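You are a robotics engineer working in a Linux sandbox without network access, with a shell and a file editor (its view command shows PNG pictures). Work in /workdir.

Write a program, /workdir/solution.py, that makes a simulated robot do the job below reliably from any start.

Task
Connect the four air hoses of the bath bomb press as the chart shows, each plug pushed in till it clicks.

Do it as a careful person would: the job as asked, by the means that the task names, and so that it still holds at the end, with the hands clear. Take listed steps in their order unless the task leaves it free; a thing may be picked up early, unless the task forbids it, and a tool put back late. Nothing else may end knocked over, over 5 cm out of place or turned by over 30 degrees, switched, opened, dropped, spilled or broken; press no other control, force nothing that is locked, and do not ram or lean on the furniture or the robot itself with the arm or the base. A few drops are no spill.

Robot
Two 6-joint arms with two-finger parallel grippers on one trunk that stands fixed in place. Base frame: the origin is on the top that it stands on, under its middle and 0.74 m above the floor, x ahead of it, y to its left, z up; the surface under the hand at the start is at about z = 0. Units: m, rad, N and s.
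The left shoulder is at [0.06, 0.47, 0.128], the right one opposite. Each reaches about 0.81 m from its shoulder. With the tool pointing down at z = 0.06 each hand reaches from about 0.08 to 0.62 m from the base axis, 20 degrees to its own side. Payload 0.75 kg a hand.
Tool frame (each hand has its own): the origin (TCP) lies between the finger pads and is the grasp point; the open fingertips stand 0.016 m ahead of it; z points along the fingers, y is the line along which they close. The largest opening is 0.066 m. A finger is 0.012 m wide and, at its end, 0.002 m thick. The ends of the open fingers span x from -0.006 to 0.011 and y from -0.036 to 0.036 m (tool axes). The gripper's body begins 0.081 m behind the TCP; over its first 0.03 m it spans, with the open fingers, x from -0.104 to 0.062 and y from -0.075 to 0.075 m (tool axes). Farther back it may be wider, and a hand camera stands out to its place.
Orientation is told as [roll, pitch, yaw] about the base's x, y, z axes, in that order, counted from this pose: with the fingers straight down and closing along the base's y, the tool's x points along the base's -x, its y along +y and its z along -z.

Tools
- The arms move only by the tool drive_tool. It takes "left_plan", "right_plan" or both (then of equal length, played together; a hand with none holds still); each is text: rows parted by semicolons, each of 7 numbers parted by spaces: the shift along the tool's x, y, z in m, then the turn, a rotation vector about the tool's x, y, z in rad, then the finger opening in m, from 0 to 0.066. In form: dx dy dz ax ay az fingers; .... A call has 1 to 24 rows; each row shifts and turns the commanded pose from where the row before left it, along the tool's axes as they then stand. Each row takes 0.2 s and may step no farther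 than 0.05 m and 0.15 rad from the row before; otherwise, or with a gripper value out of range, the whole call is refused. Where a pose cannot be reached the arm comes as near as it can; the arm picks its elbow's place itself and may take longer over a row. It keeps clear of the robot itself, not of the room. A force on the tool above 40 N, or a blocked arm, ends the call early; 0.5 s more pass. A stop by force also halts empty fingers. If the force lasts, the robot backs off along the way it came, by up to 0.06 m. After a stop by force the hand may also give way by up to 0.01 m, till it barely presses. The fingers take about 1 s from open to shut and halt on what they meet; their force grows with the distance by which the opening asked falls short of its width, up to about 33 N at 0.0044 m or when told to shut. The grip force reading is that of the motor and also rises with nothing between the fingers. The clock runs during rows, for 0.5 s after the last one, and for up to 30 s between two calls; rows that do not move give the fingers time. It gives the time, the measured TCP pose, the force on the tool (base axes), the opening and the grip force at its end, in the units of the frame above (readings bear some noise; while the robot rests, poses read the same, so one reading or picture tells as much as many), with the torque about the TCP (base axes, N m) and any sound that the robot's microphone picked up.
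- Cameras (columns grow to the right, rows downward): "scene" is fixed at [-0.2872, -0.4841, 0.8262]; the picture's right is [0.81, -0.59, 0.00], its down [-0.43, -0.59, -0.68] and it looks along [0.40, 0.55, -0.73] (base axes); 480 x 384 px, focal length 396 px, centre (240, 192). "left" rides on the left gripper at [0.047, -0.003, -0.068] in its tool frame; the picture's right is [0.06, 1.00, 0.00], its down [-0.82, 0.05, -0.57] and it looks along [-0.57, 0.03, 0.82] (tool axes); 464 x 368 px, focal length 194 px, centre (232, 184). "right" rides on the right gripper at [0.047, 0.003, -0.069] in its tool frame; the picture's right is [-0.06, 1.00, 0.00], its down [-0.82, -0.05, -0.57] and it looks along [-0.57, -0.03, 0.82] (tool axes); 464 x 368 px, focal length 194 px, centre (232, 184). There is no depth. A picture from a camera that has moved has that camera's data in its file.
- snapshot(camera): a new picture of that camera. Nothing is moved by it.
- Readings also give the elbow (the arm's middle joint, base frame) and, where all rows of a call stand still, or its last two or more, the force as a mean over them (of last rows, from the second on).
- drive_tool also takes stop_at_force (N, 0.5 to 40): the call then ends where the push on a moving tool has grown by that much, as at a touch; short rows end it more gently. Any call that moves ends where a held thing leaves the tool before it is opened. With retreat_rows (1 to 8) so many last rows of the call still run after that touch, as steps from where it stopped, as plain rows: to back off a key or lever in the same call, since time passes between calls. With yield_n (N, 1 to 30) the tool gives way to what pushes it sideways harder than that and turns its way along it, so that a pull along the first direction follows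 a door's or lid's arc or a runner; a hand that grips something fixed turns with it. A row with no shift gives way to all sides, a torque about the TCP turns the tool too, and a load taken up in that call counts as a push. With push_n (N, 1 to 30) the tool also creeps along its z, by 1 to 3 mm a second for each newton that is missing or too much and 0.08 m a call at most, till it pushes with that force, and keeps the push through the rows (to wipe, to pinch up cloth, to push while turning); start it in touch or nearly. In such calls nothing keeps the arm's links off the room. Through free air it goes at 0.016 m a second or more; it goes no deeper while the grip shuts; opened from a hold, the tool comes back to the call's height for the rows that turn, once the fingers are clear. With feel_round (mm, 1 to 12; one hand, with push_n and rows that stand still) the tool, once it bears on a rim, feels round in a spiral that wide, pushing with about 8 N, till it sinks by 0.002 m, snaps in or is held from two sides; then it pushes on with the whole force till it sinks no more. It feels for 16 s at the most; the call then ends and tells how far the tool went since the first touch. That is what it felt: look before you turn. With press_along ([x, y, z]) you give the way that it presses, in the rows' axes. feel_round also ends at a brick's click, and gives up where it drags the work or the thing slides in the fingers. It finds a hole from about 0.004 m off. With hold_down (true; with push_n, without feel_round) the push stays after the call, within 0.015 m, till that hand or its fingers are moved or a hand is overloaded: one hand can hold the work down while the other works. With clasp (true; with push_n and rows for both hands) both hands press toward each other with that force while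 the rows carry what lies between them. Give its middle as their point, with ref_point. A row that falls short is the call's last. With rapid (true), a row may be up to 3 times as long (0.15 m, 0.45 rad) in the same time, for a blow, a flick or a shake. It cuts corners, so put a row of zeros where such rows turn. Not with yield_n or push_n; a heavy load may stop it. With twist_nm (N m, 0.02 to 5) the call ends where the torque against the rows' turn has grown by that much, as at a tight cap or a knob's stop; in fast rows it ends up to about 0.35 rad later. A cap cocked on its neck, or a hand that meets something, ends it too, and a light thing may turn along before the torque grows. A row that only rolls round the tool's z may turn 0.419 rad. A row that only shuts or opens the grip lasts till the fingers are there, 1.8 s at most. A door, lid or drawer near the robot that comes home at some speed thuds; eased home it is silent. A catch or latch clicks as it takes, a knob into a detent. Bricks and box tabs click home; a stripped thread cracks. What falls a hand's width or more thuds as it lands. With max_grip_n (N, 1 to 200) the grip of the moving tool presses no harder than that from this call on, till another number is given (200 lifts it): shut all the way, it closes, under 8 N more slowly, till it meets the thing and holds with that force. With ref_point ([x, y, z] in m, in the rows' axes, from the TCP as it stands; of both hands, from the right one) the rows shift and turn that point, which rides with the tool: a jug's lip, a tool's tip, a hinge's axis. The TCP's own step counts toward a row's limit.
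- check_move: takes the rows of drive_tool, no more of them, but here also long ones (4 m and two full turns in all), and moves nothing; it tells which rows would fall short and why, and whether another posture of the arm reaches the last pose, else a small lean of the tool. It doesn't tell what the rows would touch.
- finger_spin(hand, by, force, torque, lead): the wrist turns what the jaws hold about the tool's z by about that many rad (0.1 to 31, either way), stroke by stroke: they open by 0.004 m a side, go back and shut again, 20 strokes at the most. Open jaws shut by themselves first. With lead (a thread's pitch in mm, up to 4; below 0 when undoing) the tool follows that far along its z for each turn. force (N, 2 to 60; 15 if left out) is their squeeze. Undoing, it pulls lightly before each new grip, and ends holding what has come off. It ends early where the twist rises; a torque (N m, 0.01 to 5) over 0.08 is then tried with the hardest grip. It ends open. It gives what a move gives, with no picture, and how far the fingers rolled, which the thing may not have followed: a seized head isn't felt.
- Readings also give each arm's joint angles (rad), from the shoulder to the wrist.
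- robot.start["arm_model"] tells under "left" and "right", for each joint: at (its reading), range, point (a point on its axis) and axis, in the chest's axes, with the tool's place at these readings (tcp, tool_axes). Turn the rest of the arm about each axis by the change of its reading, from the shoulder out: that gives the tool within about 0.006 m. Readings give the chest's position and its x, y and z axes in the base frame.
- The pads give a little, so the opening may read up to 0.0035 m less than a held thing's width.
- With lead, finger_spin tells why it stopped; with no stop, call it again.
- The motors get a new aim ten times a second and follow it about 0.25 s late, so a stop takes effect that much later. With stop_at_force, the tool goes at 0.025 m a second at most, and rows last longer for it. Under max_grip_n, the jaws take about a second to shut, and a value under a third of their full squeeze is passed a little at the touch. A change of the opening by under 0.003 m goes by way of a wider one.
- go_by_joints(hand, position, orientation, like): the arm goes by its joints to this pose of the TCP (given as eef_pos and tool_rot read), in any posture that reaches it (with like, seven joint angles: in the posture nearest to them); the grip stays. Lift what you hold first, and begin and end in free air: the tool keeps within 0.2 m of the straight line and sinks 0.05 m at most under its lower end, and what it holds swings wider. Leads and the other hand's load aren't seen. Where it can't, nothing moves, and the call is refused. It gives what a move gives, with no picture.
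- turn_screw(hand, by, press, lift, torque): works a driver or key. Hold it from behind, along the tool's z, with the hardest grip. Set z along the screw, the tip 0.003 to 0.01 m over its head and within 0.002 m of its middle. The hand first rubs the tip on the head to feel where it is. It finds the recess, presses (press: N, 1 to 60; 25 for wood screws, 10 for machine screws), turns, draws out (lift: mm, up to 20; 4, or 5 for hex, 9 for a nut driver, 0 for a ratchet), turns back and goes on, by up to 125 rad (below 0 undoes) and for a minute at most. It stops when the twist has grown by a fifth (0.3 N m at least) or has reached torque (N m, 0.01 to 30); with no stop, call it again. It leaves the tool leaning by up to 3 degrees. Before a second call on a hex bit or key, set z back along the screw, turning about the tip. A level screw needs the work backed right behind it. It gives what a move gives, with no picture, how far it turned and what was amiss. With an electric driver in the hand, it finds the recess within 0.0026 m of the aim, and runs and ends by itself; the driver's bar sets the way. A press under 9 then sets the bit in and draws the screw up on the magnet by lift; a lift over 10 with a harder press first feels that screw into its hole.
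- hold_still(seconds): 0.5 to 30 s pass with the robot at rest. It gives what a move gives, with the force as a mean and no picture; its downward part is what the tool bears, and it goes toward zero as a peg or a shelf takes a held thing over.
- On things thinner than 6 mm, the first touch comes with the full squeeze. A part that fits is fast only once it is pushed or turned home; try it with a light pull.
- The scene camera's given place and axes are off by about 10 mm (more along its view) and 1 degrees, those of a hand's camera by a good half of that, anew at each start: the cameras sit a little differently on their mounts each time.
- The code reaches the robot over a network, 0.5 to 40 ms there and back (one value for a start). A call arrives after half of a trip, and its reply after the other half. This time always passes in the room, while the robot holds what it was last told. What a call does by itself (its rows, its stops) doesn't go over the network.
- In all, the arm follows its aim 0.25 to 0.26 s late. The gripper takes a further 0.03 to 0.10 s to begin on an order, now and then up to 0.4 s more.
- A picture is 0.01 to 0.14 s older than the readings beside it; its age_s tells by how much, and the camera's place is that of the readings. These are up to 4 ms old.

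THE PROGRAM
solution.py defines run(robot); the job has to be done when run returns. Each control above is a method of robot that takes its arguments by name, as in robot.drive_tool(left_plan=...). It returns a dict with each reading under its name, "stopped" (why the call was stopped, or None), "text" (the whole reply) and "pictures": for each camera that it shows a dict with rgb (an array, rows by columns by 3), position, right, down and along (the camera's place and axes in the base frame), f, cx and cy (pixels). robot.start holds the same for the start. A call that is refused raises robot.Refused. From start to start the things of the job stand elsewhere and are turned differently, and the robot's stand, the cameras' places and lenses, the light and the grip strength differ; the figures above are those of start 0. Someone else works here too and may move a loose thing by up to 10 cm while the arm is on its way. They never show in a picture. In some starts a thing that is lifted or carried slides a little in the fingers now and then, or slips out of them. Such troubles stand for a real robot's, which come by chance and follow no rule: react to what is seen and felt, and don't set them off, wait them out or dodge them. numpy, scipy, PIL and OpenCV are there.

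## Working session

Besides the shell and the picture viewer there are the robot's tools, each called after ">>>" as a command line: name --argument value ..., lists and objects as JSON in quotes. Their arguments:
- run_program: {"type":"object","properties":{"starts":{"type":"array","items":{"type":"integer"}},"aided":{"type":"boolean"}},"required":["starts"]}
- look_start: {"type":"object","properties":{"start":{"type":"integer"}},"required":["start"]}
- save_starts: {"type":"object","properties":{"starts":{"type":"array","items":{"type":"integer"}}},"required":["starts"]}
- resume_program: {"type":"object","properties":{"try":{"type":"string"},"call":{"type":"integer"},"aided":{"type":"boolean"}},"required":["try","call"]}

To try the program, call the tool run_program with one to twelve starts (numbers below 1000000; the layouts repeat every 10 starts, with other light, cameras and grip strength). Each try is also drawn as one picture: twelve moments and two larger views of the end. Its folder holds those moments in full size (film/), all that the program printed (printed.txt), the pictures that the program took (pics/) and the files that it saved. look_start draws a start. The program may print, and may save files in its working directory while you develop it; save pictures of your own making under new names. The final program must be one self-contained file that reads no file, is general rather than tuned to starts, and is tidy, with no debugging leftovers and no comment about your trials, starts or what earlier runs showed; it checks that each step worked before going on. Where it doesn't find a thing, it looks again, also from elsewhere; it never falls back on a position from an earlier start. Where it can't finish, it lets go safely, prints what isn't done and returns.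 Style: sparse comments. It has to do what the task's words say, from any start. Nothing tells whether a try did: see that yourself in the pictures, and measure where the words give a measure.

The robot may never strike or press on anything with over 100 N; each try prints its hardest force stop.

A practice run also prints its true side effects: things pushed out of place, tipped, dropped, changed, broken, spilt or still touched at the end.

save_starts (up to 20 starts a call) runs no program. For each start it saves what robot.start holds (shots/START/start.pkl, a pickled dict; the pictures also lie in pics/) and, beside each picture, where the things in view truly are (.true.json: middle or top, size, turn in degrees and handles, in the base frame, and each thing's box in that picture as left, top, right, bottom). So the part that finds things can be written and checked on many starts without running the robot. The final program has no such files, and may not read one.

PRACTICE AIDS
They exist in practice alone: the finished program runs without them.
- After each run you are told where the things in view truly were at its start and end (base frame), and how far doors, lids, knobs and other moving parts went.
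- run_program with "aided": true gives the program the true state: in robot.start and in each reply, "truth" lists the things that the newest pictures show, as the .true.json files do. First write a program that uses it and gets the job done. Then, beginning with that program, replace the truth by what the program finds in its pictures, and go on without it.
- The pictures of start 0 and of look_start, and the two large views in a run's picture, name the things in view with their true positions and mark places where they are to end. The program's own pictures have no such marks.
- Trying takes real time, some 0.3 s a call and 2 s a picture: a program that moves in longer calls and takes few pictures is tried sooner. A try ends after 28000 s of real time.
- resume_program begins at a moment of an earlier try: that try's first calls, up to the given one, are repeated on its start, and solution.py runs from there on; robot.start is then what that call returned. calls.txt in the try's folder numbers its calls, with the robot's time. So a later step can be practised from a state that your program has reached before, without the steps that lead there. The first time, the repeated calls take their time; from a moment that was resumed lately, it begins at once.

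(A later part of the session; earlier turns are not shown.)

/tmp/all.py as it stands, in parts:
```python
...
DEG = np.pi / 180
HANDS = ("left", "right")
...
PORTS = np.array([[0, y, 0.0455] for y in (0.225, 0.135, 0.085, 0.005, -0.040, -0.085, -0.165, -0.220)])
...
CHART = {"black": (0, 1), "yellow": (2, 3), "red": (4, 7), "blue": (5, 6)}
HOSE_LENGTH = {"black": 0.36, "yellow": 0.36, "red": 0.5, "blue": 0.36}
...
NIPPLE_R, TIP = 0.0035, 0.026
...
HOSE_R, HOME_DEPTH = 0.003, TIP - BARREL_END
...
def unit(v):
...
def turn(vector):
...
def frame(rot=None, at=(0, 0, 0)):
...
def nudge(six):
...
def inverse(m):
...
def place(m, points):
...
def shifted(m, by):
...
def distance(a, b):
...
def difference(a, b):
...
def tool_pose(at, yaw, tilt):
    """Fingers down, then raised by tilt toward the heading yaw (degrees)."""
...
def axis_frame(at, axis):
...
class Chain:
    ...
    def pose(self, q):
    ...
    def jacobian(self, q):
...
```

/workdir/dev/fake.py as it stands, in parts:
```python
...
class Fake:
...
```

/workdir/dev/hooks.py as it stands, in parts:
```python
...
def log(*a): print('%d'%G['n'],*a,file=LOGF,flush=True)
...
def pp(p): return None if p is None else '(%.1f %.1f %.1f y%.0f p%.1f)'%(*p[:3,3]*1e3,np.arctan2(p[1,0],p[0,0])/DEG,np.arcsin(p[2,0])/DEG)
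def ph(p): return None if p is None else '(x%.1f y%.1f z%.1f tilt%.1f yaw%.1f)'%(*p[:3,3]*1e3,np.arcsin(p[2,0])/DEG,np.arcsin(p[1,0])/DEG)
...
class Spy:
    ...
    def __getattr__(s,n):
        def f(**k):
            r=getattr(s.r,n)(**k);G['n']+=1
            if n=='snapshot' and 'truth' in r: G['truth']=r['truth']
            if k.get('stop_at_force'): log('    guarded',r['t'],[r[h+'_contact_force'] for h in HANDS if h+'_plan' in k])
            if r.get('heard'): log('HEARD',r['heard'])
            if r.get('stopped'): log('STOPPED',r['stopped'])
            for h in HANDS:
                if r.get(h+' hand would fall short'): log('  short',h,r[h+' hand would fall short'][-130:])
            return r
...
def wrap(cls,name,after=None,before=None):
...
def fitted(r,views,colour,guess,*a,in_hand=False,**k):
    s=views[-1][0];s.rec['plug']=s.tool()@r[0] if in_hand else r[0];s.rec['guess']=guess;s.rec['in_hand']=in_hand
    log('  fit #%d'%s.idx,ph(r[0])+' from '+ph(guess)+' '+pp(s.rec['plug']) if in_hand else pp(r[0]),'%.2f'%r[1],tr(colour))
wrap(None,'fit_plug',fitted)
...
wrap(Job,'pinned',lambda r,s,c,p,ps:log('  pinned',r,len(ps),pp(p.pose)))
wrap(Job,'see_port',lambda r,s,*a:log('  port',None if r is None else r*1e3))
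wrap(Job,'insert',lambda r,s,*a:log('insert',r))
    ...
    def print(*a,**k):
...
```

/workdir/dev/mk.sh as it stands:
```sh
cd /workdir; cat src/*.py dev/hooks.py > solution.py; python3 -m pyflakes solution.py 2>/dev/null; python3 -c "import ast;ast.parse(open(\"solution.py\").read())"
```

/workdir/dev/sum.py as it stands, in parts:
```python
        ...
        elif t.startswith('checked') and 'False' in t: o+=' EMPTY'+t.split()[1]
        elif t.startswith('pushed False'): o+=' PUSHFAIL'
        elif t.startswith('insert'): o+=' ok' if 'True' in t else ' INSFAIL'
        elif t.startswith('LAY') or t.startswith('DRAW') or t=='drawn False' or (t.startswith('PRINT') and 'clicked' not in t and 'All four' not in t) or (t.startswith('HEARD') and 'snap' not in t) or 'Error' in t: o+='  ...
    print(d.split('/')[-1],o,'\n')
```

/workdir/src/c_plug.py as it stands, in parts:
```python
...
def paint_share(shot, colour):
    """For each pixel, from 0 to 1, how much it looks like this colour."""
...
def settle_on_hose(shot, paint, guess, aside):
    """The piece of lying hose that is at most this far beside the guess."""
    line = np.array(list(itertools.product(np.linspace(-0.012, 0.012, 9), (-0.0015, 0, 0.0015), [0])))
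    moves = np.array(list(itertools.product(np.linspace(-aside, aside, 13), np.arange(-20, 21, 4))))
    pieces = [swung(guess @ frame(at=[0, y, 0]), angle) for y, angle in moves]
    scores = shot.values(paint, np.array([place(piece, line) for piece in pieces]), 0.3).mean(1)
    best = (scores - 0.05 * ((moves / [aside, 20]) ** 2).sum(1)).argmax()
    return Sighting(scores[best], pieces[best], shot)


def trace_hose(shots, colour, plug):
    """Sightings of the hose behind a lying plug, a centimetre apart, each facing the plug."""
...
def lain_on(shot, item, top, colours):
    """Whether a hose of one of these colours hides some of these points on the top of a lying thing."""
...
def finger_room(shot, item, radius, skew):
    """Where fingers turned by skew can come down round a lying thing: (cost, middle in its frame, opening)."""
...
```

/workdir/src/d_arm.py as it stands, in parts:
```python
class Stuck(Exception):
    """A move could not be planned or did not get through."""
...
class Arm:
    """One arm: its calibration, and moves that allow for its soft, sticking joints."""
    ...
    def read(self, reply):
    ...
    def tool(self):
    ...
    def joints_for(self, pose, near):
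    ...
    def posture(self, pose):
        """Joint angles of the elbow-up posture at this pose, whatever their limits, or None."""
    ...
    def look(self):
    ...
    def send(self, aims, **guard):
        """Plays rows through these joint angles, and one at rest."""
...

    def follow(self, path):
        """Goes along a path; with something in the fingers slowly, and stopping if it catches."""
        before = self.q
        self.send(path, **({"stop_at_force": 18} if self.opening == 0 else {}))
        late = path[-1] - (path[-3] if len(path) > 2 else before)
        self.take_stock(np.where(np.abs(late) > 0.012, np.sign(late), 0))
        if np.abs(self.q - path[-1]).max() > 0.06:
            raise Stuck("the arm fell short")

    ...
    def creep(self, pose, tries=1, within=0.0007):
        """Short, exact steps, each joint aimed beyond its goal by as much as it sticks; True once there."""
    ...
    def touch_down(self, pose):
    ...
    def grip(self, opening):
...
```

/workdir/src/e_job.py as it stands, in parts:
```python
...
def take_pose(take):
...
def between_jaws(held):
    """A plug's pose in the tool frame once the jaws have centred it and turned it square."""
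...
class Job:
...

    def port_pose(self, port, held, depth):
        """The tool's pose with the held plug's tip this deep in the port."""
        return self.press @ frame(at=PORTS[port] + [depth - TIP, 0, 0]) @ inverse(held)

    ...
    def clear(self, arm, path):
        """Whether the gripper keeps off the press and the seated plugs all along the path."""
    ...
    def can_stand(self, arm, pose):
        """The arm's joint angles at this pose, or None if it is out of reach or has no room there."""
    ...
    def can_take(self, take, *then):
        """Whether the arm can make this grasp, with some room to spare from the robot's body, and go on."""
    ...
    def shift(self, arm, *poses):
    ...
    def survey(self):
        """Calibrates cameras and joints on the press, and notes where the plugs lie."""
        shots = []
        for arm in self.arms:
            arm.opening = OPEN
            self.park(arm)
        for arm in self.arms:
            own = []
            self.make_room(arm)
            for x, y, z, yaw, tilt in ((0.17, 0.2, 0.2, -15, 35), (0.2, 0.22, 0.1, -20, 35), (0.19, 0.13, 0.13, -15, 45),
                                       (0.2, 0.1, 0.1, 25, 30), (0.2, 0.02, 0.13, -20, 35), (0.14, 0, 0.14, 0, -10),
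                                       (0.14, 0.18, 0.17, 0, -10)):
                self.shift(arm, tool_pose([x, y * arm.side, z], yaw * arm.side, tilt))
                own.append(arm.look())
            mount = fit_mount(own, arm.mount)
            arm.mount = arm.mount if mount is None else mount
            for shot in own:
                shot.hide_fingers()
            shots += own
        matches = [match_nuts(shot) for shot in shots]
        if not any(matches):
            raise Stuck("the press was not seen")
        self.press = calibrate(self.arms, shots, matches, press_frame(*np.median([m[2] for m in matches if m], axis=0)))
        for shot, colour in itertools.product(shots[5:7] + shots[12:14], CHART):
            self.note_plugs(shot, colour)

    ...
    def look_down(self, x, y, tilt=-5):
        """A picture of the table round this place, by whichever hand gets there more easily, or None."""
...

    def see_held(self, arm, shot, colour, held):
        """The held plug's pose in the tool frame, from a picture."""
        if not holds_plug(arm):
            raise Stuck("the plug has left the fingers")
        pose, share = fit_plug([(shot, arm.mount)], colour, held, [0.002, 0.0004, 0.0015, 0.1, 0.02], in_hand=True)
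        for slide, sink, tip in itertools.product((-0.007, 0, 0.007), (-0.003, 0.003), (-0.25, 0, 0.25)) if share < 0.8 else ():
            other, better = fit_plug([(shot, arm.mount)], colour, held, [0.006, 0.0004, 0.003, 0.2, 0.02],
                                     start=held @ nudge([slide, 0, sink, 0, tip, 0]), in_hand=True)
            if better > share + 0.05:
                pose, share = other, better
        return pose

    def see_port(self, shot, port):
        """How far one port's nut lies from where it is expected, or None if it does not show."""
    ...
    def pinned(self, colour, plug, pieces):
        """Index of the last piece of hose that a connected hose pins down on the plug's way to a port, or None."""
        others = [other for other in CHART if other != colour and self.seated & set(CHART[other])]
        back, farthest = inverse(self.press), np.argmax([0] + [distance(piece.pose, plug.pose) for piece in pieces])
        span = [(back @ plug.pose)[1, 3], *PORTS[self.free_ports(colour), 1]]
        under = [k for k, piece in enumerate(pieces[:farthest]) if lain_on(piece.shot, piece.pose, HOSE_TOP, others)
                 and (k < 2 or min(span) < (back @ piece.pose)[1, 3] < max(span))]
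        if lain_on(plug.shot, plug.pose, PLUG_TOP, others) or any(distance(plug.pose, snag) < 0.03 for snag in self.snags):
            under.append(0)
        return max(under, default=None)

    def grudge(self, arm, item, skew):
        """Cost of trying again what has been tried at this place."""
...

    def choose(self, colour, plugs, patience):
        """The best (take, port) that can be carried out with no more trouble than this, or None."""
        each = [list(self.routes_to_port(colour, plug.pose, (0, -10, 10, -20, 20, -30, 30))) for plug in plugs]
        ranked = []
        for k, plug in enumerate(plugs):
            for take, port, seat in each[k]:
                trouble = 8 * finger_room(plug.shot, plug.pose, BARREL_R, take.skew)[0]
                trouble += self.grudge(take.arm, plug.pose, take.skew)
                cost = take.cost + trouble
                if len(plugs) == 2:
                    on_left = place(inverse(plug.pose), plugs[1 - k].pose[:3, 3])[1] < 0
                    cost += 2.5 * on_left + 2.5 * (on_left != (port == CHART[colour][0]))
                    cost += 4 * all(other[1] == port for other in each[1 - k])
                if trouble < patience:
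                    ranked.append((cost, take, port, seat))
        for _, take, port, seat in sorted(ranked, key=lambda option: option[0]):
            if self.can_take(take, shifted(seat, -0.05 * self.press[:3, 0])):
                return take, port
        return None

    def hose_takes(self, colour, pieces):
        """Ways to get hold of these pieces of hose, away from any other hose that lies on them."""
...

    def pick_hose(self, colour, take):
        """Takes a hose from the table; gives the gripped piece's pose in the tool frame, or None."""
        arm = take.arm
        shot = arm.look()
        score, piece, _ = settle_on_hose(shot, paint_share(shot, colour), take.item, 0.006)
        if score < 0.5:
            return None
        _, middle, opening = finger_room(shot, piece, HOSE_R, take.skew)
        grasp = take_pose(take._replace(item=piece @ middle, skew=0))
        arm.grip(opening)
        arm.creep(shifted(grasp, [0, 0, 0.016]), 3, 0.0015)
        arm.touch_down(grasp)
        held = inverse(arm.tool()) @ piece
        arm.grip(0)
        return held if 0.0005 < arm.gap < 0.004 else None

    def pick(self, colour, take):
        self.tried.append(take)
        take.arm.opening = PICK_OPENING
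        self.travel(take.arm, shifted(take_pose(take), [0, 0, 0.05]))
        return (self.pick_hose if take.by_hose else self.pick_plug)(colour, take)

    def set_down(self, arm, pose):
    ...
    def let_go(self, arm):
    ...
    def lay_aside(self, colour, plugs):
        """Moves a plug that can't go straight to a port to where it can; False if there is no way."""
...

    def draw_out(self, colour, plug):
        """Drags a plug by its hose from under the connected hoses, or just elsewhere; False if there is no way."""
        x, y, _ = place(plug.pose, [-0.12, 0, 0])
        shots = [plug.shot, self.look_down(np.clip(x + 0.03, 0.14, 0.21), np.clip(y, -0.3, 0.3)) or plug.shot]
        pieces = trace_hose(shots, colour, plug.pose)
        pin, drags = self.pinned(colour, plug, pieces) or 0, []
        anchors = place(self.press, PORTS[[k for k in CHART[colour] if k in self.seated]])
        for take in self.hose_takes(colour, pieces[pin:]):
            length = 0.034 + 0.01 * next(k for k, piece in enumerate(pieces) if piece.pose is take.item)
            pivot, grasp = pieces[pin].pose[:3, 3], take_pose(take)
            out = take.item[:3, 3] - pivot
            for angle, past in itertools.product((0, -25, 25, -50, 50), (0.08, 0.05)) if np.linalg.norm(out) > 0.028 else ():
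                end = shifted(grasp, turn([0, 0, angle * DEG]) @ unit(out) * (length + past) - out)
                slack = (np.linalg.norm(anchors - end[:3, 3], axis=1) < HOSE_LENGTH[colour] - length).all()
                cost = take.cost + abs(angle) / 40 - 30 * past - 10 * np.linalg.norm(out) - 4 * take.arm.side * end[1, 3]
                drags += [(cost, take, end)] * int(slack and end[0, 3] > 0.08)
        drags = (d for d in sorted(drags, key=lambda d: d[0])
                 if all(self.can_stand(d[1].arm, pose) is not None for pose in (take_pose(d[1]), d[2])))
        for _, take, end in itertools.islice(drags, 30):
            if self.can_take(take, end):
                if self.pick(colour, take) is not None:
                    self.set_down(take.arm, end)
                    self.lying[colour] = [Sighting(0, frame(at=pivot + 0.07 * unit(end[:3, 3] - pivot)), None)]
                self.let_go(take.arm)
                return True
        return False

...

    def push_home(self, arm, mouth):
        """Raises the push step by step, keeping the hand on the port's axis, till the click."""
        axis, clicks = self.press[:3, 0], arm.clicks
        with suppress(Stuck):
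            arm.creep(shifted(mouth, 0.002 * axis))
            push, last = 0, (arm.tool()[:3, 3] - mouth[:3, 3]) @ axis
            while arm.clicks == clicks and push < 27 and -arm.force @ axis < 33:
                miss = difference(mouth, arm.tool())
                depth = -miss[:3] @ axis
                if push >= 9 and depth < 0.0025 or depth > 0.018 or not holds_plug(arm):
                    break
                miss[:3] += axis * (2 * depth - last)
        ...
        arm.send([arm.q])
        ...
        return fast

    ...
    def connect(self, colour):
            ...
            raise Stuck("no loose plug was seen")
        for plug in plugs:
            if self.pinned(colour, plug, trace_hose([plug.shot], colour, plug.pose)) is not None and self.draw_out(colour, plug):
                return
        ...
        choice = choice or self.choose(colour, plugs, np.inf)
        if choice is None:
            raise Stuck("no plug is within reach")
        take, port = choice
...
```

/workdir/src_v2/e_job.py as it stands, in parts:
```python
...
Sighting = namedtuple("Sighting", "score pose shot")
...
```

View /workdir/dev/a.png

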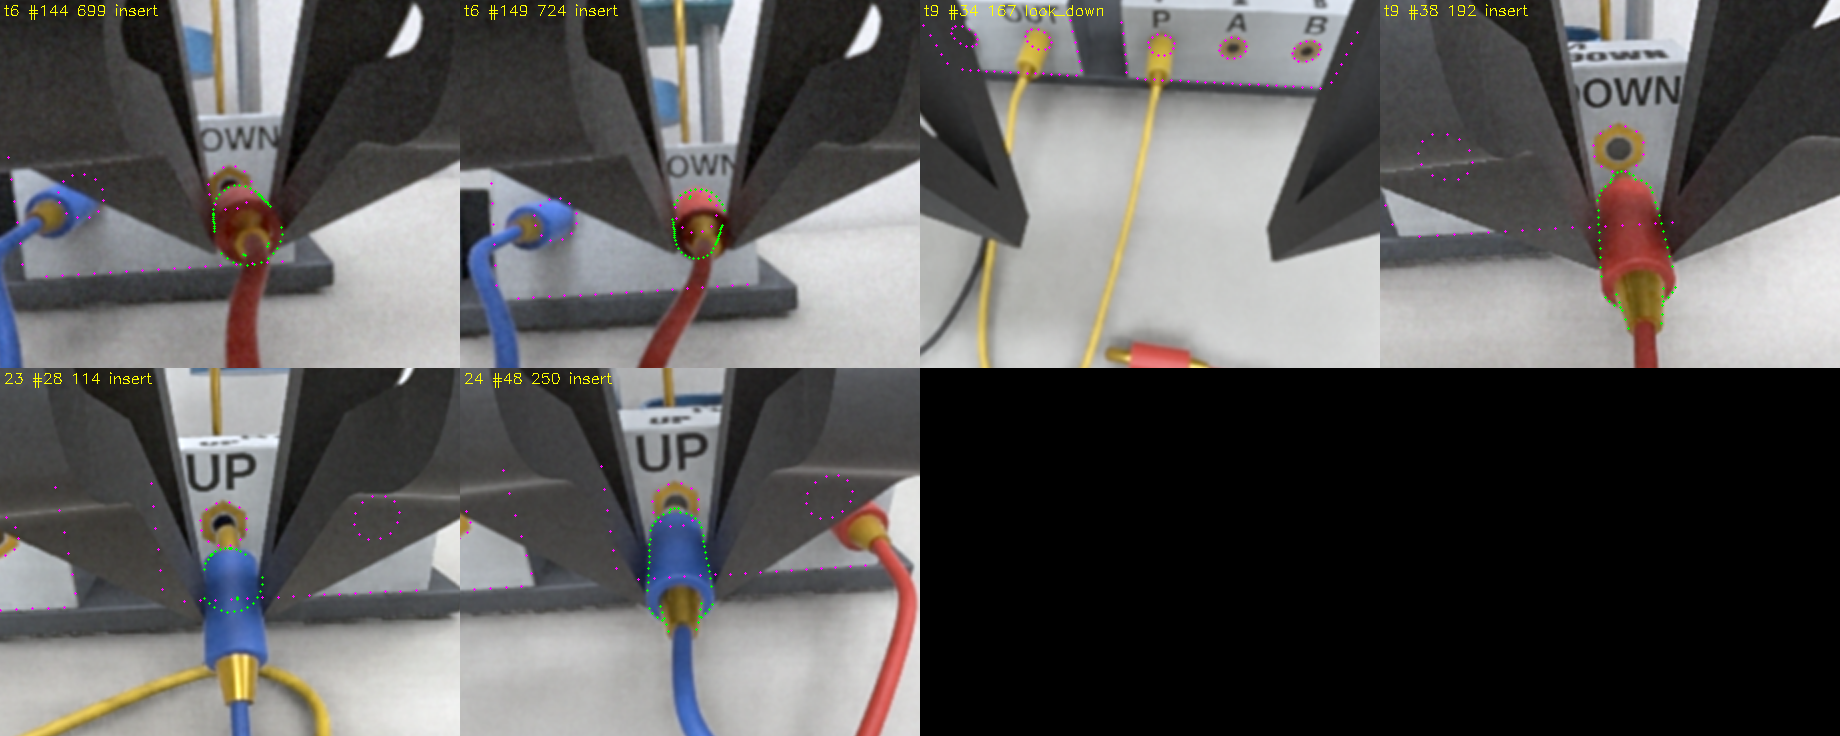

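```bash
cd /workdir && python3 - <<'E'
p='src/d_arm.py';s=open(p).read()
s=s.replace('''    def follow(self, path):
        """Goes along a path; with something in the fingers slowly, and stopping if it catches."""
        before = self.q
        self.send(path, **({"stop_at_force": 18} if self.opening == 0 else {}))
''','''    def friction(self, q):
        """The most that the joints' friction adds to the force reading in this posture."""
        return np.linalg.norm(np.abs(np.linalg.pinv(self.chain.jacobian(q)[1].T)[:3]) @ (self.STICTION * self.STIFFNESS))

    def follow(self, path):
        """Goes along a path; with something in the fingers slowly, and stopping if it catches."""
        before, limit = self.q, np.clip(2 * max(map(self.friction, [self.q, *path])) - 8, 18, 40)
        self.send(path, **({"stop_at_force": float(limit)} if self.opening == 0 else {}))
''')
open(p,'w').write(s)

p='src/c_plug.py';s=open(p).read()
s=s.replace('''np.linspace(-aside, aside, 13)''','''np.arange(-aside, aside + 1e-6, 0.00075)''')
open(p,'w').write(s)

p='src/e_job.py';s=open(p).read()
s=s.replace('''    def port_pose(self''','''    def connected(self, but):
        return [colour for colour in CHART if colour != but and self.seated & set(CHART[colour])]

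    def port_pose(self''')
s=s.replace('''    def see_held(self''','''    def see_hose(self, colour, plug):
        """The pieces of a plug's hose; takes another look if connected hoses may lie on a part not seen."""
        pieces = trace_hose([plug.shot], colour, plug.pose)
        if len(pieces) < 18 and self.connected(colour):
            x, y, _ = place(pieces[-1].pose if pieces else plug.pose, [-0.04, 0, 0])
            shot = self.look_down(np.clip(x + 0.03, 0.13, self.press[0, 3] - 0.06), np.clip(y, -0.3, 0.3))
            pieces = max(pieces, trace_hose([plug.shot, shot or plug.shot], colour, plug.pose), key=len)
        return pieces

    def see_held(self''')
s=s.replace('''        others = [other for other in CHART if other != colour and self.seated & set(CHART[other])]
        back, farthest = inverse(self.press), np.argmax([0] + [distance(piece.pose, plug.pose) for piece in pieces])
''','''        others, back = self.connected(colour), inverse(self.press)
        farthest = np.argmax([0] + [distance(piece.pose, plug.pose) for piece in pieces])
''')
s=s.replace('''    def choose(self, colour, plugs, patience):''','''    def choose(self, colour, plugs, pins, patience):''')
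s=s.replace('''                trouble += self.grudge(take.arm, plug.pose, take.skew)
                cost = take.cost + trouble
''','''                trouble += self.grudge(take.arm, plug.pose, take.skew)
                cost = take.cost + trouble + 6 * (pins[k] is not None)
''')
old=s[s.index('    def pick_hose'):s.index('    def pick(self')]
s=s.replace(old,'''    def pick_hose(self, colour, take):
        """Takes a hose that lies on the table or a little above it; gives its pose in the tool frame, or None."""
        arm, piece = take.arm, take.item
        for aside in (0.024, 0.009):
            shot = arm.look()
            score, piece, _ = settle_on_hose(shot, paint_share(shot, colour), piece, aside)
            grasp = take_pose(take._replace(item=piece))
            if score < 0.5 or self.can_stand(arm, grasp) is None:
                return None
            arm.creep(shifted(grasp, [0, 0, 0.04]), 2, 0.002)
        _, middle, opening = finger_room(shot, piece, HOSE_R, take.skew)
        grasp = take_pose(take._replace(item=piece @ middle, skew=0))
        arm.grip(opening)
        arm.creep(shifted(grasp, [0, 0, 0.016]), 3, 0.0015)
        arm.touch_down(grasp)
        held = inverse(arm.tool()) @ piece
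        arm.grip(0)
        return held if 0.0005 < arm.gap < 0.004 else None

''')
old=s[s.index('    def draw_out'):s.index('    def push_home')]
s=s.replace(old,'''    def drags(self, colour, pieces, pin):
        """Ways to draw a plug past the pinned piece of its hose: (cost, take, the tool's pose at the end)."""
        pivot, shots = pieces[pin].pose[:3, 3], {piece.shot for piece in pieces}
        anchors = place(self.press, PORTS[[k for k in CHART[colour] if k in self.seated]])
        for take in self.hose_takes(colour, pieces[pin:]):
            length = 0.034 + 0.01 * [piece.pose is take.item for piece in pieces].index(True)
            out = take.item[:3, 3] - pivot
            for angle, past in itertools.product((0, -25, 25, -50, 50), (0.08, 0.05)):
                end = pivot + turn([0, 0, angle * DEG]) @ unit(out) * (length + past)
                slack = (np.linalg.norm(anchors - end, axis=1) < HOSE_LENGTH[colour] - length).all()
                if slack and end[0] > 0.08 and np.linalg.norm(out) > 0.028:
                    line = np.linspace(take.item[:3, 3], end, 50)
                    cost = take.cost + abs(angle) / 40 - 30 * past - 10 * np.linalg.norm(out) - 4 * take.arm.side * end[1]
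                    cost += 2.5 * any(lain_on(shot, np.eye(4), line, self.connected(colour)) for shot in shots)
                    yield cost, take, shifted(take_pose(take), end - line[0])

    def draw_out(self, colour, pieces, pin):
        """Drags a plug by its hose from under the connected hoses, or just elsewhere; False if there is no way."""
        drags = sorted(self.drags(colour, pieces, pin) if pieces else (), key=lambda drag: drag[0])
        drags = ((take, end) for _, take, end in drags
                 if all(self.can_stand(take.arm, pose) is not None for pose in (take_pose(take), end)))
        for take, end in itertools.islice(drags, 30):
            if self.can_take(take, end):
                if self.pick(colour, take) is not None:
                    self.set_down(take.arm, end)
                    pivot = pieces[pin].pose
                    self.lying[colour] = [Sighting(0, shifted(pivot, 0.07 * unit(end[:3, 3] - pivot[:3, 3])), None)]
                self.let_go(take.arm)
                return True
        return False

    def line_up(self, arm, colour, port, held):
        """Looks at plug and port; gives the plug's pose in the tool frame and how far the port lies off."""
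        for back, low in ((0.02, 0.002), (0.03, 0.012), (0.04, -0.01)):
            arm.creep(shifted(self.port_pose(port, held, -back), [0, 0, -low]), 2, 0.002)
            shot = arm.look()
            held, error = self.see_held(arm, shot, colour, held), self.see_port(shot, port)
            if error is not None:
                return held, error
        raise Stuck("the port was not seen")

    def tipped_clear(self, arm, port, held):
        """The held plug's pose, leant a little about its tip if the gripper would else touch the press."""
        for lean in (0, 4, 8):
            leant = held @ nudge([TIP, 0, 0, 0, lean * DEG, 0]) @ frame(at=[-TIP, 0, 0])
            q = arm.joints_for(self.port_pose(port, leant, HOME_DEPTH), arm.q)
            if q is not None and self.clear(arm, [q]):
                return leant
        raise Stuck("the plug sits badly in the fingers")

    def insert(self, arm, colour, port, held):
        """Lines the held plug up with the port and pushes it home; True once it has clicked."""
        for aside in (0, 0.0015, -0.0015):
            held, error = self.line_up(arm, colour, port, held)
            mouth = shifted(self.port_pose(port, self.tipped_clear(arm, port, held), 0), error + [0, 0, aside])
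            arm.creep(shifted(mouth, -0.011 * self.press[:3, 0]))
            arm.creep(shifted(mouth, -0.003 * self.press[:3, 0]), 5, 0.0013)
            if self.push_home(arm, mouth):
                return True
            self.shift(arm, shifted(mouth, -0.03 * self.press[:3, 0]))
        return False

''')
old=s[s.index('''        for plug in plugs:
            if self.pinned('''):s.index('''        if choice is None:
            raise Stuck("no plug is within reach")''')]
s=s.replace(old,'''        hoses = [self.see_hose(colour, plug) for plug in plugs]
        pins = [self.pinned(colour, plug, hose) for plug, hose in zip(plugs, hoses)]
        if self.searches % 5 and any(pin is not None and self.draw_out(colour, hose, pin) for hose, pin in zip(hoses, pins)):
            return
        choice = self.choose(colour, plugs, pins, 5.5)
        if choice is None and (self.lay_aside(colour, plugs) or any(self.draw_out(colour, hose, 0) for hose in hoses)):
            return
        choice = choice or self.choose(colour, plugs, pins, np.inf)
''')
s=s.replace('''            for arm in self.arms:
                with suppress(Stuck):
                    if arm.opening == 0 or''','''            for arm in self.arms:
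                with suppress(Stuck):
                    low = frame(arm.tool()[:3, :3], [*arm.tool()[:2, 3], 0.025])
                    if arm.opening == 0 and arm.gap > 0.0005 and (inverse(self.press) @ low)[0, 3] < -0.05:
                        self.shift(arm, low)
                with suppress(Stuck):
                    if arm.opening == 0 or''')
open(p,'w').write(s)
p='dev/hooks.py';s=open(p).read()
s=s.replace("log('    guarded',r['t'],","log('    guarded %.0f'%k['stop_at_force'],r['t'],")
s=s.replace('''wrap(Job,'see_port\'''','''wrap(Job,'tipped_clear',lambda r,s,a,p,h:log('  held',ph(h),'LEANT %.0f'%(np.linalg.norm(difference(r,h)[3:])/DEG) if np.abs(r-h).max()>1e-4 else ''))
def settled(r,shot,paint,guess,aside):
    if aside>.004: log('  hose #%d %.2f'%(shot.idx,r[0]),pp(r[1]))
wrap(None,'settle_on_hose',settled)
wrap(Job,'see_port\'''')
s=s.replace("    log('  fit #%d'%s.idx,","    if k.get('start') is None or not in_hand: log('  fit #%d'%s.idx,")
open(p,'w').write(s)
p='dev/sum.py';s=open(p).read()
s=s.replace("        elif t.startswith('pushed False')","        elif 'LEANT' in t: o+=' LEANT'+t.split()[-1]\n        elif t=='port None': o+=' NOPORT'\n        elif t.startswith('pushed False')")
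s=s.replace(".replace('PRINT ','')[:110]",".replace('PRINT ','').replace('the force on the tool changed by as much as was asked','GUARD').split('; the comm')[0][:100]")
open(p,'w').write(s)
E
cat > dev/k.py <<'E'
exec(open('/workdir/dev/fake.py').read())
A={h:Arm(Fake(),h) for h in HANDS}
for h,x,y,yaw,t in (('left',.196,0,80,25),('left',.126,-.057,40,25),('right',.153,.205,98,32),('right',.241,.078,76,0),('right',.108,.068,102,32),('left',.2,.16,90,25),('left',.28,.2,0,25),('right',.28,-.1,0,32),('left',.23,.02,70,25),('right',.19,.135,140,25)):
    for z in (.01,.1):
        q=A[h].posture(tool_pose([x,y,z],yaw,t));print(h,x,y,z,None if q is None else round(A[h].friction(q),1),end=' | ')
    print()
h=axis_frame([0,0,0],[-np.cos(.4),0,np.sin(.4)]);h=between_jaws(h);l=h@nudge([TIP,0,0,0,8*DEG,0])@frame(at=[-TIP,0,0]);print(np.arcsin(h[2,0])/DEG,np.arcsin(l[2,0])/DEG)
E
python3 dev/k.py
```

```text
left 0.196 0 0.01 22.9 | left 0.196 0 0.1 30.6 | 
left 0.126 -0.057 0.01 29.2 | left 0.126 -0.057 0.1 60.0 | 
right 0.153 0.205 0.01 28.7 | right 0.153 0.205 0.1 46.1 | 
right 0.241 0.078 0.01 28.6 | right 0.241 0.078 0.1 69.7 | 
right 0.108 0.068 0.01 13.6 | right 0.108 0.068 0.1 13.7 | 
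left 0.2 0.16 0.01 12.5 | left 0.2 0.16 0.1 13.2 | 
left 0.28 0.2 0.01 12.9 | left 0.28 0.2 0.1 13.0 | 
right 0.28 -0.1 0.01 12.4 | right 0.28 -0.1 0.1 12.8 | 
left 0.23 0.02 0.01 19.2 | left 0.23 0.02 0.1 22.7 | 
right 0.19 0.135 0.01 32.2 | right 0.19 0.135 0.1 95.5 | 
22.91831180523293 30.91831180523293
```

```bash
cd /workdir && bash dev/mk.sh; python3 -c "import ast;ast.parse(open('/workdir/solution.py').read())"
```

```text
(no output)
```

>>> run_program --starts '[10,13,16,18,19,6]' --aided true

```text
start 10: the program ran to its end; ended at 742 s after 677 calls; force stops 0; side effects: none; picture: runs/021_start10/film.png
truly, at the start (base frame, m): black air hose middle [0.102, -0.077, 0.005]; yellow air hose middle [0.154, -0.113, 0.004]; yellow hose plug middle [0.196, -0.002, 0.007], turned -8.0 degrees; red air hose middle [0.119, -0.015, 0.004]; blue air hose middle [0.155, -0.278, 0.003]; blue hose plug middle [0.055, -0.313, 0.008], turned 102.0 degrees; blue hose plug middle [0.049, -0.272, 0.007], turned 98.0 degrees; bath bomb press middle [0.36, 0.017, 0.144], turned -88.0 degrees; kitchen roll middle [0.384, 0.44, 0.115], turned 110.0 degrees
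truly, at the end (base frame, m): black air hose middle [0.22, 0.149, 0.034]; yellow air hose middle [0.151, 0.037, 0.019]; yellow hose plug middle [0.26, 0.018, 0.045], turned -87.0 degrees; red air hose middle [0.209, -0.104, 0.016]; red hose plug middle [0.263, -0.027, 0.045], turned -88.0 degrees; red hose plug middle [0.269, -0.207, 0.045], turned -87.0 degrees; blue air hose middle [0.168, -0.124, 0.022]; blue hose plug middle [0.265, -0.072, 0.045], turned -88.0 degrees; blue hose plug middle [0.268, -0.152, 0.045], turned -88.0 degrees; kitchen roll middle [0.384, 0.44, 0.115], turned 110.0 degrees; box lid middle [0.394, 0.59, 0.057], turned -95.0 degrees; gift box middle [0.394, 0.59, 0.029], turned -95.0 degrees; box lid middle [0.284, 0.72, 0.057], turned -86.0 degrees; gift box middle [0.284, 0.72, 0.029], turned -86.0 degrees; bath bomb press middle [0.36, 0.017, 0.144], turned -88.0 degrees
seated 8 cpu 51

start 13: the program ran to its end; ended at 601 s after 447 calls; force stops 0; side effects: none; picture: runs/021_start13/film.png
truly, at the start (base frame, m): black air hose middle [0.207, 0.107, 0.003]; black hose plug middle [0.162, 0.221, 0.007], turned 11.0 degrees; black hose plug middle [0.202, 0.226, 0.007], turned 12.0 degrees; yellow air hose middle [0.222, -0.08, 0.007]; yellow hose plug middle [0.177, 0.033, 0.008], turned 20.0 degrees; yellow hose plug middle [0.219, 0.034, 0.009], turned 1.0 degrees; red air hose middle [0.159, 0.028, 0.003]; red hose plug middle [0.072, 0.148, 0.007], turned 32.0 degrees; red hose plug middle [0.106, 0.169, 0.007], turned 32.0 degrees; blue air hose middle [0.183, -0.297, 0.003]; blue hose plug middle [0.082, -0.266, 0.007], turned 64.0 degrees; blue hose plug middle [0.102, -0.228, 0.007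], turned 63.0 degrees; bath bomb press middle [0.379, 0.07, 0.144], turned -86.0 degrees; kitchen roll middle [0.434, 0.49, 0.115], turned 110.0 degrees
truly, at the end (base frame, m): black air hose middle [0.186, 0.184, 0.018]; black hose plug middle [0.263, 0.287, 0.045], turned -84.0 degrees; black hose plug middle [0.27, 0.197, 0.045], turned -85.0 degrees; yellow air hose middle [0.236, 0.066, 0.02]; yellow hose plug middle [0.279, 0.067, 0.045], turned -85.0 degrees; yellow hose plug middle [0.273, 0.147, 0.045], turned -85.0 degrees; red air hose middle [0.193, -0.135, 0.015]; red hose plug middle [0.283, 0.022, 0.045], turned -82.0 degrees; red hose plug middle [0.295, -0.157, 0.045], turned -83.0 degrees; blue air hose middle [0.211, -0.078, 0.023]; blue hose plug middle [0.286, -0.023, 0.045], turned -85.0 degrees; blue hose plug middle [0.292, -0.102, 0.045], turned -86.0 degrees; kitchen roll middle [0.434, 0.49, 0.115], turned 110.0 degrees; bath bomb press middle [0.379, 0.07, 0.144], turned -86.0 degrees; box lid middle [0.444, 0.64, 0.057], turned -95.0 degrees; gift box middle [0.444, 0.64, 0.029], turned -95.0 degrees
seated 8 cpu 36

start 16: the program ran to its end; ended at 508 s after 379 calls; force stops 0; side effects: none; picture: runs/021_start16/film.png
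truly, at the start (base frame, m): black air hose middle [0.139, 0.051, 0.005]; black hose plug middle [0.155, 0.169, 0.007], turned -15.0 degrees; black hose plug middle [0.193, 0.159, 0.007], turned -15.0 degrees; yellow air hose middle [0.175, -0.038, 0.006]; yellow hose plug middle [0.204, 0.076, 0.007], turned -22.0 degrees; yellow hose plug middle [0.241, 0.061, 0.007], turned -22.0 degrees; red air hose middle [0.134, 0.01, 0.004]; red hose plug middle [0.063, 0.142, 0.007], turned 22.0 degrees; red hose plug middle [0.101, 0.156, 0.007], turned 21.0 degrees; blue air hose middle [0.197, -0.298, 0.003]; blue hose plug middle [0.091, -0.296, 0.007], turned 80.0 degrees; blue hose plug middle [0.1, -0.254, 0.007], turned 78.0 degrees; bath bomb press middle [0.411, 0.084, 0.144], turned -93.0 degrees; kitchen roll middle [0.434, 0.49, 0.115], turned 110.0 degrees; box lid middle [0.444, 0.64, 0.057], turned -95.0 degrees
truly, at the end (base frame, m): black air hose middle [0.242, 0.211, 0.021]; black hose plug middle [0.324, 0.314, 0.045], turned -92.0 degrees; black hose plug middle [0.319, 0.225, 0.045], turned -92.0 degrees; yellow air hose middle [0.256, 0.064, 0.025]; yellow hose plug middle [0.315, 0.174, 0.045], turned -92.0 degrees; yellow hose plug middle [0.311, 0.095, 0.045], turned -92.0 degrees; red air hose middle [0.267, -0.056, 0.02]; red hose plug middle [0.308, 0.05, 0.045], turned -91.0 degrees; red hose plug middle [0.298, -0.13, 0.045], turned 89.0 degrees; blue air hose middle [0.207, -0.045, 0.022]; blue hose plug middle [0.306, 0.005, 0.046], turned -95.0 degrees; blue hose plug middle [0.301, -0.075, 0.045], turned -94.0 degrees; kitchen roll middle [0.434, 0.49, 0.115], turned 110.0 degrees; bath bomb press middle [0.411, 0.084, 0.144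], turned -93.0 degrees; box lid middle [0.444, 0.64, 0.057], turned -95.0 degrees; gift box middle [0.444, 0.64, 0.029], turned -95.0 degrees
seated 8 cpu 33

start 18: the program ran to its end; ended at 615 s after 463 calls; force stops 0; side effects: none; picture: runs/021_start18/film.png
truly, at the start (base frame, m): black air hose middle [0.132, 0.041, 0.003]; black hose plug middle [0.105, 0.158, 0.007], turned 5.0 degrees; black hose plug middle [0.144, 0.161, 0.007], turned 5.0 degrees; yellow air hose middle [0.168, 0.09, 0.007]; yellow hose plug middle [0.197, 0.205, 0.007], turned -26.0 degrees; yellow hose plug middle [0.233, 0.188, 0.007], turned -26.0 degrees; red air hose middle [0.082, -0.092, 0.003]; red hose plug middle [0.099, 0.057, 0.007], turned 1.0 degrees; blue air hose middle [0.156, -0.276, 0.003]; blue hose plug middle [0.055, -0.257, 0.007], turned 73.0 degrees; blue hose plug middle [0.057, -0.241, 0.007], turned 78.0 degrees; kitchen roll middle [0.434, 0.49, 0.115], turned 110.0 degrees; bath bomb press middle [0.38, 0.045, 0.144], turned -92.0 degrees; box lid middle [0.444, 0.64, 0.057], turned -95.0 degrees
truly, at the end (base frame, m): black air hose middle [0.173, 0.217, 0.02]; black hose plug middle [0.286, 0.273, 0.045], turned -92.0 degrees; black hose plug middle [0.284, 0.183, 0.045], turned -91.0 degrees; yellow air hose middle [0.173, 0.075, 0.021]; yellow hose plug middle [0.283, 0.133, 0.045], turned -91.0 degrees; yellow hose plug middle [0.28, 0.053, 0.045], turned -91.0 degrees; red air hose middle [0.151, -0.12, 0.015]; red hose plug middle [0.279, 0.008, 0.045], turned 83.0 degrees; red hose plug middle [0.274, -0.171, 0.045], turned -90.0 degrees; blue air hose middle [0.178, -0.089, 0.025]; blue hose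 plug middle [0.277, -0.037, 0.045], turned -91.0 degrees; blue hose plug middle [0.275, -0.116, 0.045], turned -92.0 degrees; kitchen roll middle [0.434, 0.49, 0.115], turned 110.0 degrees; bath bomb press middle [0.38, 0.045, 0.144], turned -92.0 degrees; box lid middle [0.444, 0.64, 0.057], turned -95.0 degrees; gift box middle [0.444, 0.64, 0.029], turned -95.0 degrees
seated 8 cpu 38

start 19: the program ran to its end; ended at 649 s after 489 calls; force stops 0; side effects: none; picture: runs/021_start19/film.png
truly, at the start (base frame, m): black air hose middle [0.213, 0.048, 0.005]; black hose plug middle [0.163, 0.157, 0.007], turned 15.0 degrees; black hose plug middle [0.201, 0.167, 0.007], turned 15.0 degrees; yellow air hose middle [0.214, -0.094, 0.003]; yellow hose plug middle [0.187, 0.021, 0.007], turned 5.0 degrees; yellow hose plug middle [0.227, 0.024, 0.007], turned 4.0 degrees; red air hose middle [0.064, -0.074, 0.003]; red hose plug middle [0.064, 0.074, 0.007], turned -5.0 degrees; red hose plug middle [0.104, 0.071, 0.007], turned -5.0 degrees; blue air hose middle [0.208, -0.285, 0.003]; blue hose plug middle [0.102, -0.284, 0.007], turned 81.0 degrees; blue hose plug middle [0.11, -0.242, 0.007], turned 79.0 degrees; kitchen roll middle [0.434, 0.49, 0.115], turned 110.0 degrees; box lid middle [0.444, 0.64, 0.057], turned -95.0 degrees; gift box middle [0.444, 0.64, 0.029], turned -95.0 degrees; box lid middle [0.334, 0.77, 0.057], turned -86.0 degrees
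truly, at the end (base frame, m): black air hose middle [0.171, 0.229, 0.019]; black hose plug middle [0.279, 0.296, 0.045], turned -92.0 degrees; black hose plug middle [0.277, 0.206, 0.045], turned -91.0 degrees; yellow air hose middle [0.172, 0.107, 0.018]; yellow hose plug middle [0.274, 0.156, 0.045], turned -92.0 degrees; yellow hose plug middle [0.27, 0.076, 0.045], turned -92.0 degrees; red air hose middle [0.129, -0.06, 0.015]; red hose plug middle [0.27, 0.031, 0.045], turned 90.0 degrees; red hose plug middle [0.263, -0.148, 0.045], turned -93.0 degrees; blue air hose middle [0.167, -0.055, 0.023]; blue hose plug middle [0.268, -0.014, 0.045], turned -92.0 degrees; blue hose plug middle [0.265, -0.093, 0.045], turned -93.0 degrees; kitchen roll middle [0.434, 0.49, 0.115], turned 110.0 degrees; bath bomb press middle [0.371, 0.067, 0.144], turned -92.0 degrees
seated 8 cpu 39

start 6: the program ran to its end; ended at 646 s after 474 calls; force stops 0; side effects: none; picture: runs/021_start6/film.png
truly, at the start (base frame, m): black air hose middle [0.139, 0.051, 0.005]; black hose plug middle [0.155, 0.169, 0.007], turned -15.0 degrees; black hose plug middle [0.193, 0.159, 0.007], turned -15.0 degrees; yellow air hose middle [0.175, -0.038, 0.006]; yellow hose plug middle [0.204, 0.076, 0.007], turned -22.0 degrees; yellow hose plug middle [0.241, 0.061, 0.007], turned -22.0 degrees; red air hose middle [0.134, 0.01, 0.004]; red hose plug middle [0.063, 0.142, 0.007], turned 22.0 degrees; red hose plug middle [0.101, 0.156, 0.007], turned 21.0 degrees; blue air hose middle [0.197, -0.298, 0.003]; blue hose plug middle [0.091, -0.296, 0.007], turned 80.0 degrees; blue hose plug middle [0.1, -0.254, 0.007], turned 78.0 degrees; kitchen roll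 middle [0.434, 0.49, 0.115], turned 110.0 degrees; bath bomb press middle [0.411, 0.084, 0.144], turned -93.0 degrees
truly, at the end (base frame, m): black air hose middle [0.247, 0.207, 0.021]; black hose plug middle [0.319, 0.225, 0.045], turned -92.0 degrees; yellow air hose middle [0.232, 0.083, 0.02]; yellow hose plug middle [0.315, 0.175, 0.045], turned -92.0 degrees; yellow hose plug middle [0.311, 0.095, 0.045], turned -93.0 degrees; red air hose middle [0.171, -0.064, 0.017]; red hose plug middle [0.308, 0.05, 0.045], turned 90.0 degrees; red hose plug middle [0.296, -0.129, 0.045], turned -92.0 degrees; blue air hose middle [0.205, -0.036, 0.024]; blue hose plug middle [0.306, 0.005, 0.046], turned -94.0 degrees; blue hose plug middle [0.301, -0.075, 0.045], turned -93.0 degrees; kitchen roll middle [0.434, 0.49, 0.115], turned 110.0 degrees; bath bomb press middle [0.411, 0.084, 0.144], turned -93.0 degrees; box lid middle [0.444, 0.64, 0.057], turned -95.0 degrees; gift box middle [0.444, 0.64, 0.029], turned -95.0 degrees
seated 8 cpu 42
```

```bash
cd /workdir && python3 dev/sum.py 021
```

```text
021_start6  | 35 bla L(196,156,75)s0>1 ok | 68 bla L(154,174,60)s0>0 ok | 101 yel L(249,62,45)s-10>3 ok | 138 yel L(244,111,38)s-10>2 ok | 169 red [DRAW OUT] HOSEr | 204 red L(243,63,98)s0>4 [red plug for valve A: row 6 (left hand): the held thing left the tool] EMPTY4 | 233 red [DRAW OUT] HOSEr | 257 red [DRAW OUT] HOSEr | 302 red R(240,-106,68)s-20>7 ok | 340 red R(194,-82,105)s-20>4 ok | 376 blu R(99,-256,165)s0>6 ok | 417 blu R(87,-302,-135)s-10>5 ok 

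021_start10  | 44 bla L(117,39,90)s20>1 PICKFAIL(0.03) | 60 bla L(117,39,90)s20>1 ok | 126 bla none [LAY ASIDE] HOSEl | 210 bla L(106,104,150)s20>0 PUSHFAIL [black plug for compressor OUT: row 1 (left hand): GUARD] [black stuck: row 1 (left hand): GUARD] | 283 bla [black stuck: no loose plug was seen] | 318 bla [black stuck: no loose plug was seen] | 353 bla [black stuck: no loose plug was seen] | 388 bla [black stuck: no loose plug was seen] | 391 yel L(195,-3,82)s-20>3 ok | 429 yel L(174,69,68)s-30>2 ok | 470 red [DRAW OUT] [drawn False] [DRAW OUT] [drawn False] R(140,176,68)s0>7 ok | 513 red R(87,-44,105)s0>4 ok | 549 blu R(45,-274,-173)s-10>6 ok | 588 blu R(52,-316,-165)s20>5 ok ok 

021_start13  | 38 bla L(201,226,98)s-10>1 ok | 69 bla L(159,222,82)s0>0 ok | 103 yel L(171,38,98)s-20>3 ok | 141 yel L(159,126,105)s30>2 ok | 180 red [DRAW OUT] HOSEr | 221 red R(230,-70,112)s-20>7 ok | 258 red R(200,-104,112)s-10>4 ok | 292 blu [DRAW OUT] HOSEr | 323 blu R(238,-273,112)s0>6 ok | 360 blu none [LAY ASIDE] HOSEr | 384 blu R(135,-266,-83)s0>5 ok 

021_start16  | 35 bla L(196,156,75)s0>1 ok | 68 bla L(154,172,60)s0>0 ok | 98 yel L(249,62,45)s-10>3 ok | 136 yel L(246,112,38)s0>2 ok | 167 red [DRAW OUT] HOSEr | 211 red L(243,69,105)s-10>4 ok | 242 red R(237,64,105)s0>7 ok | 279 blu R(99,-256,165)s-10>6 ok | 318 blu R(82,-300,-142)s-10>5 ok 

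021_start18  | 35 bla L(148,162,90)s-10>1 ok | 67 bla L(106,159,90)s-20>0 ok | 101 yel [DRAW OUT] HOSEr | 127 yel L(207,40,82)s0>3 ok | 168 yel L(168,84,68)s0>2 ok | 236 red [DRAW OUT] HOSEr | 259 red R(116,-62,90)s-20>7 ok | 302 red R(74,-66,90)s0>4 ok | 333 blu [DRAW OUT] HOSEr | 364 blu R(189,-270,150)s20>6 ok | 403 blu R(130,-297,-150)s0>5 ok 

021_start19  | 35 bla L(206,166,105)s-10>1 ok | 68 bla L(134,200,75)s0>0 ok | 103 yel L(231,24,98)s-30>3 ok | 141 yel L(210,81,30)s-20>2 [yellow plug for regulator OUT: row 5 (left hand): GUARD] EMPTY2 | 164 yel [DRAW OUT] HOSEr | 187 yel L(142,-4,68)s-10>2 ok | 223 red [DRAW OUT] HOSEr | 248 red R(105,-46,82)s-10>7 ok | 287 red none [LAY ASIDE] HOSEl | 354 red L(180,-10,82)s0>4 ok | 393 blu R(117,-243,165)s0>6 ok | 432 blu R(96,-292,-142)s-10>5 ok 
```

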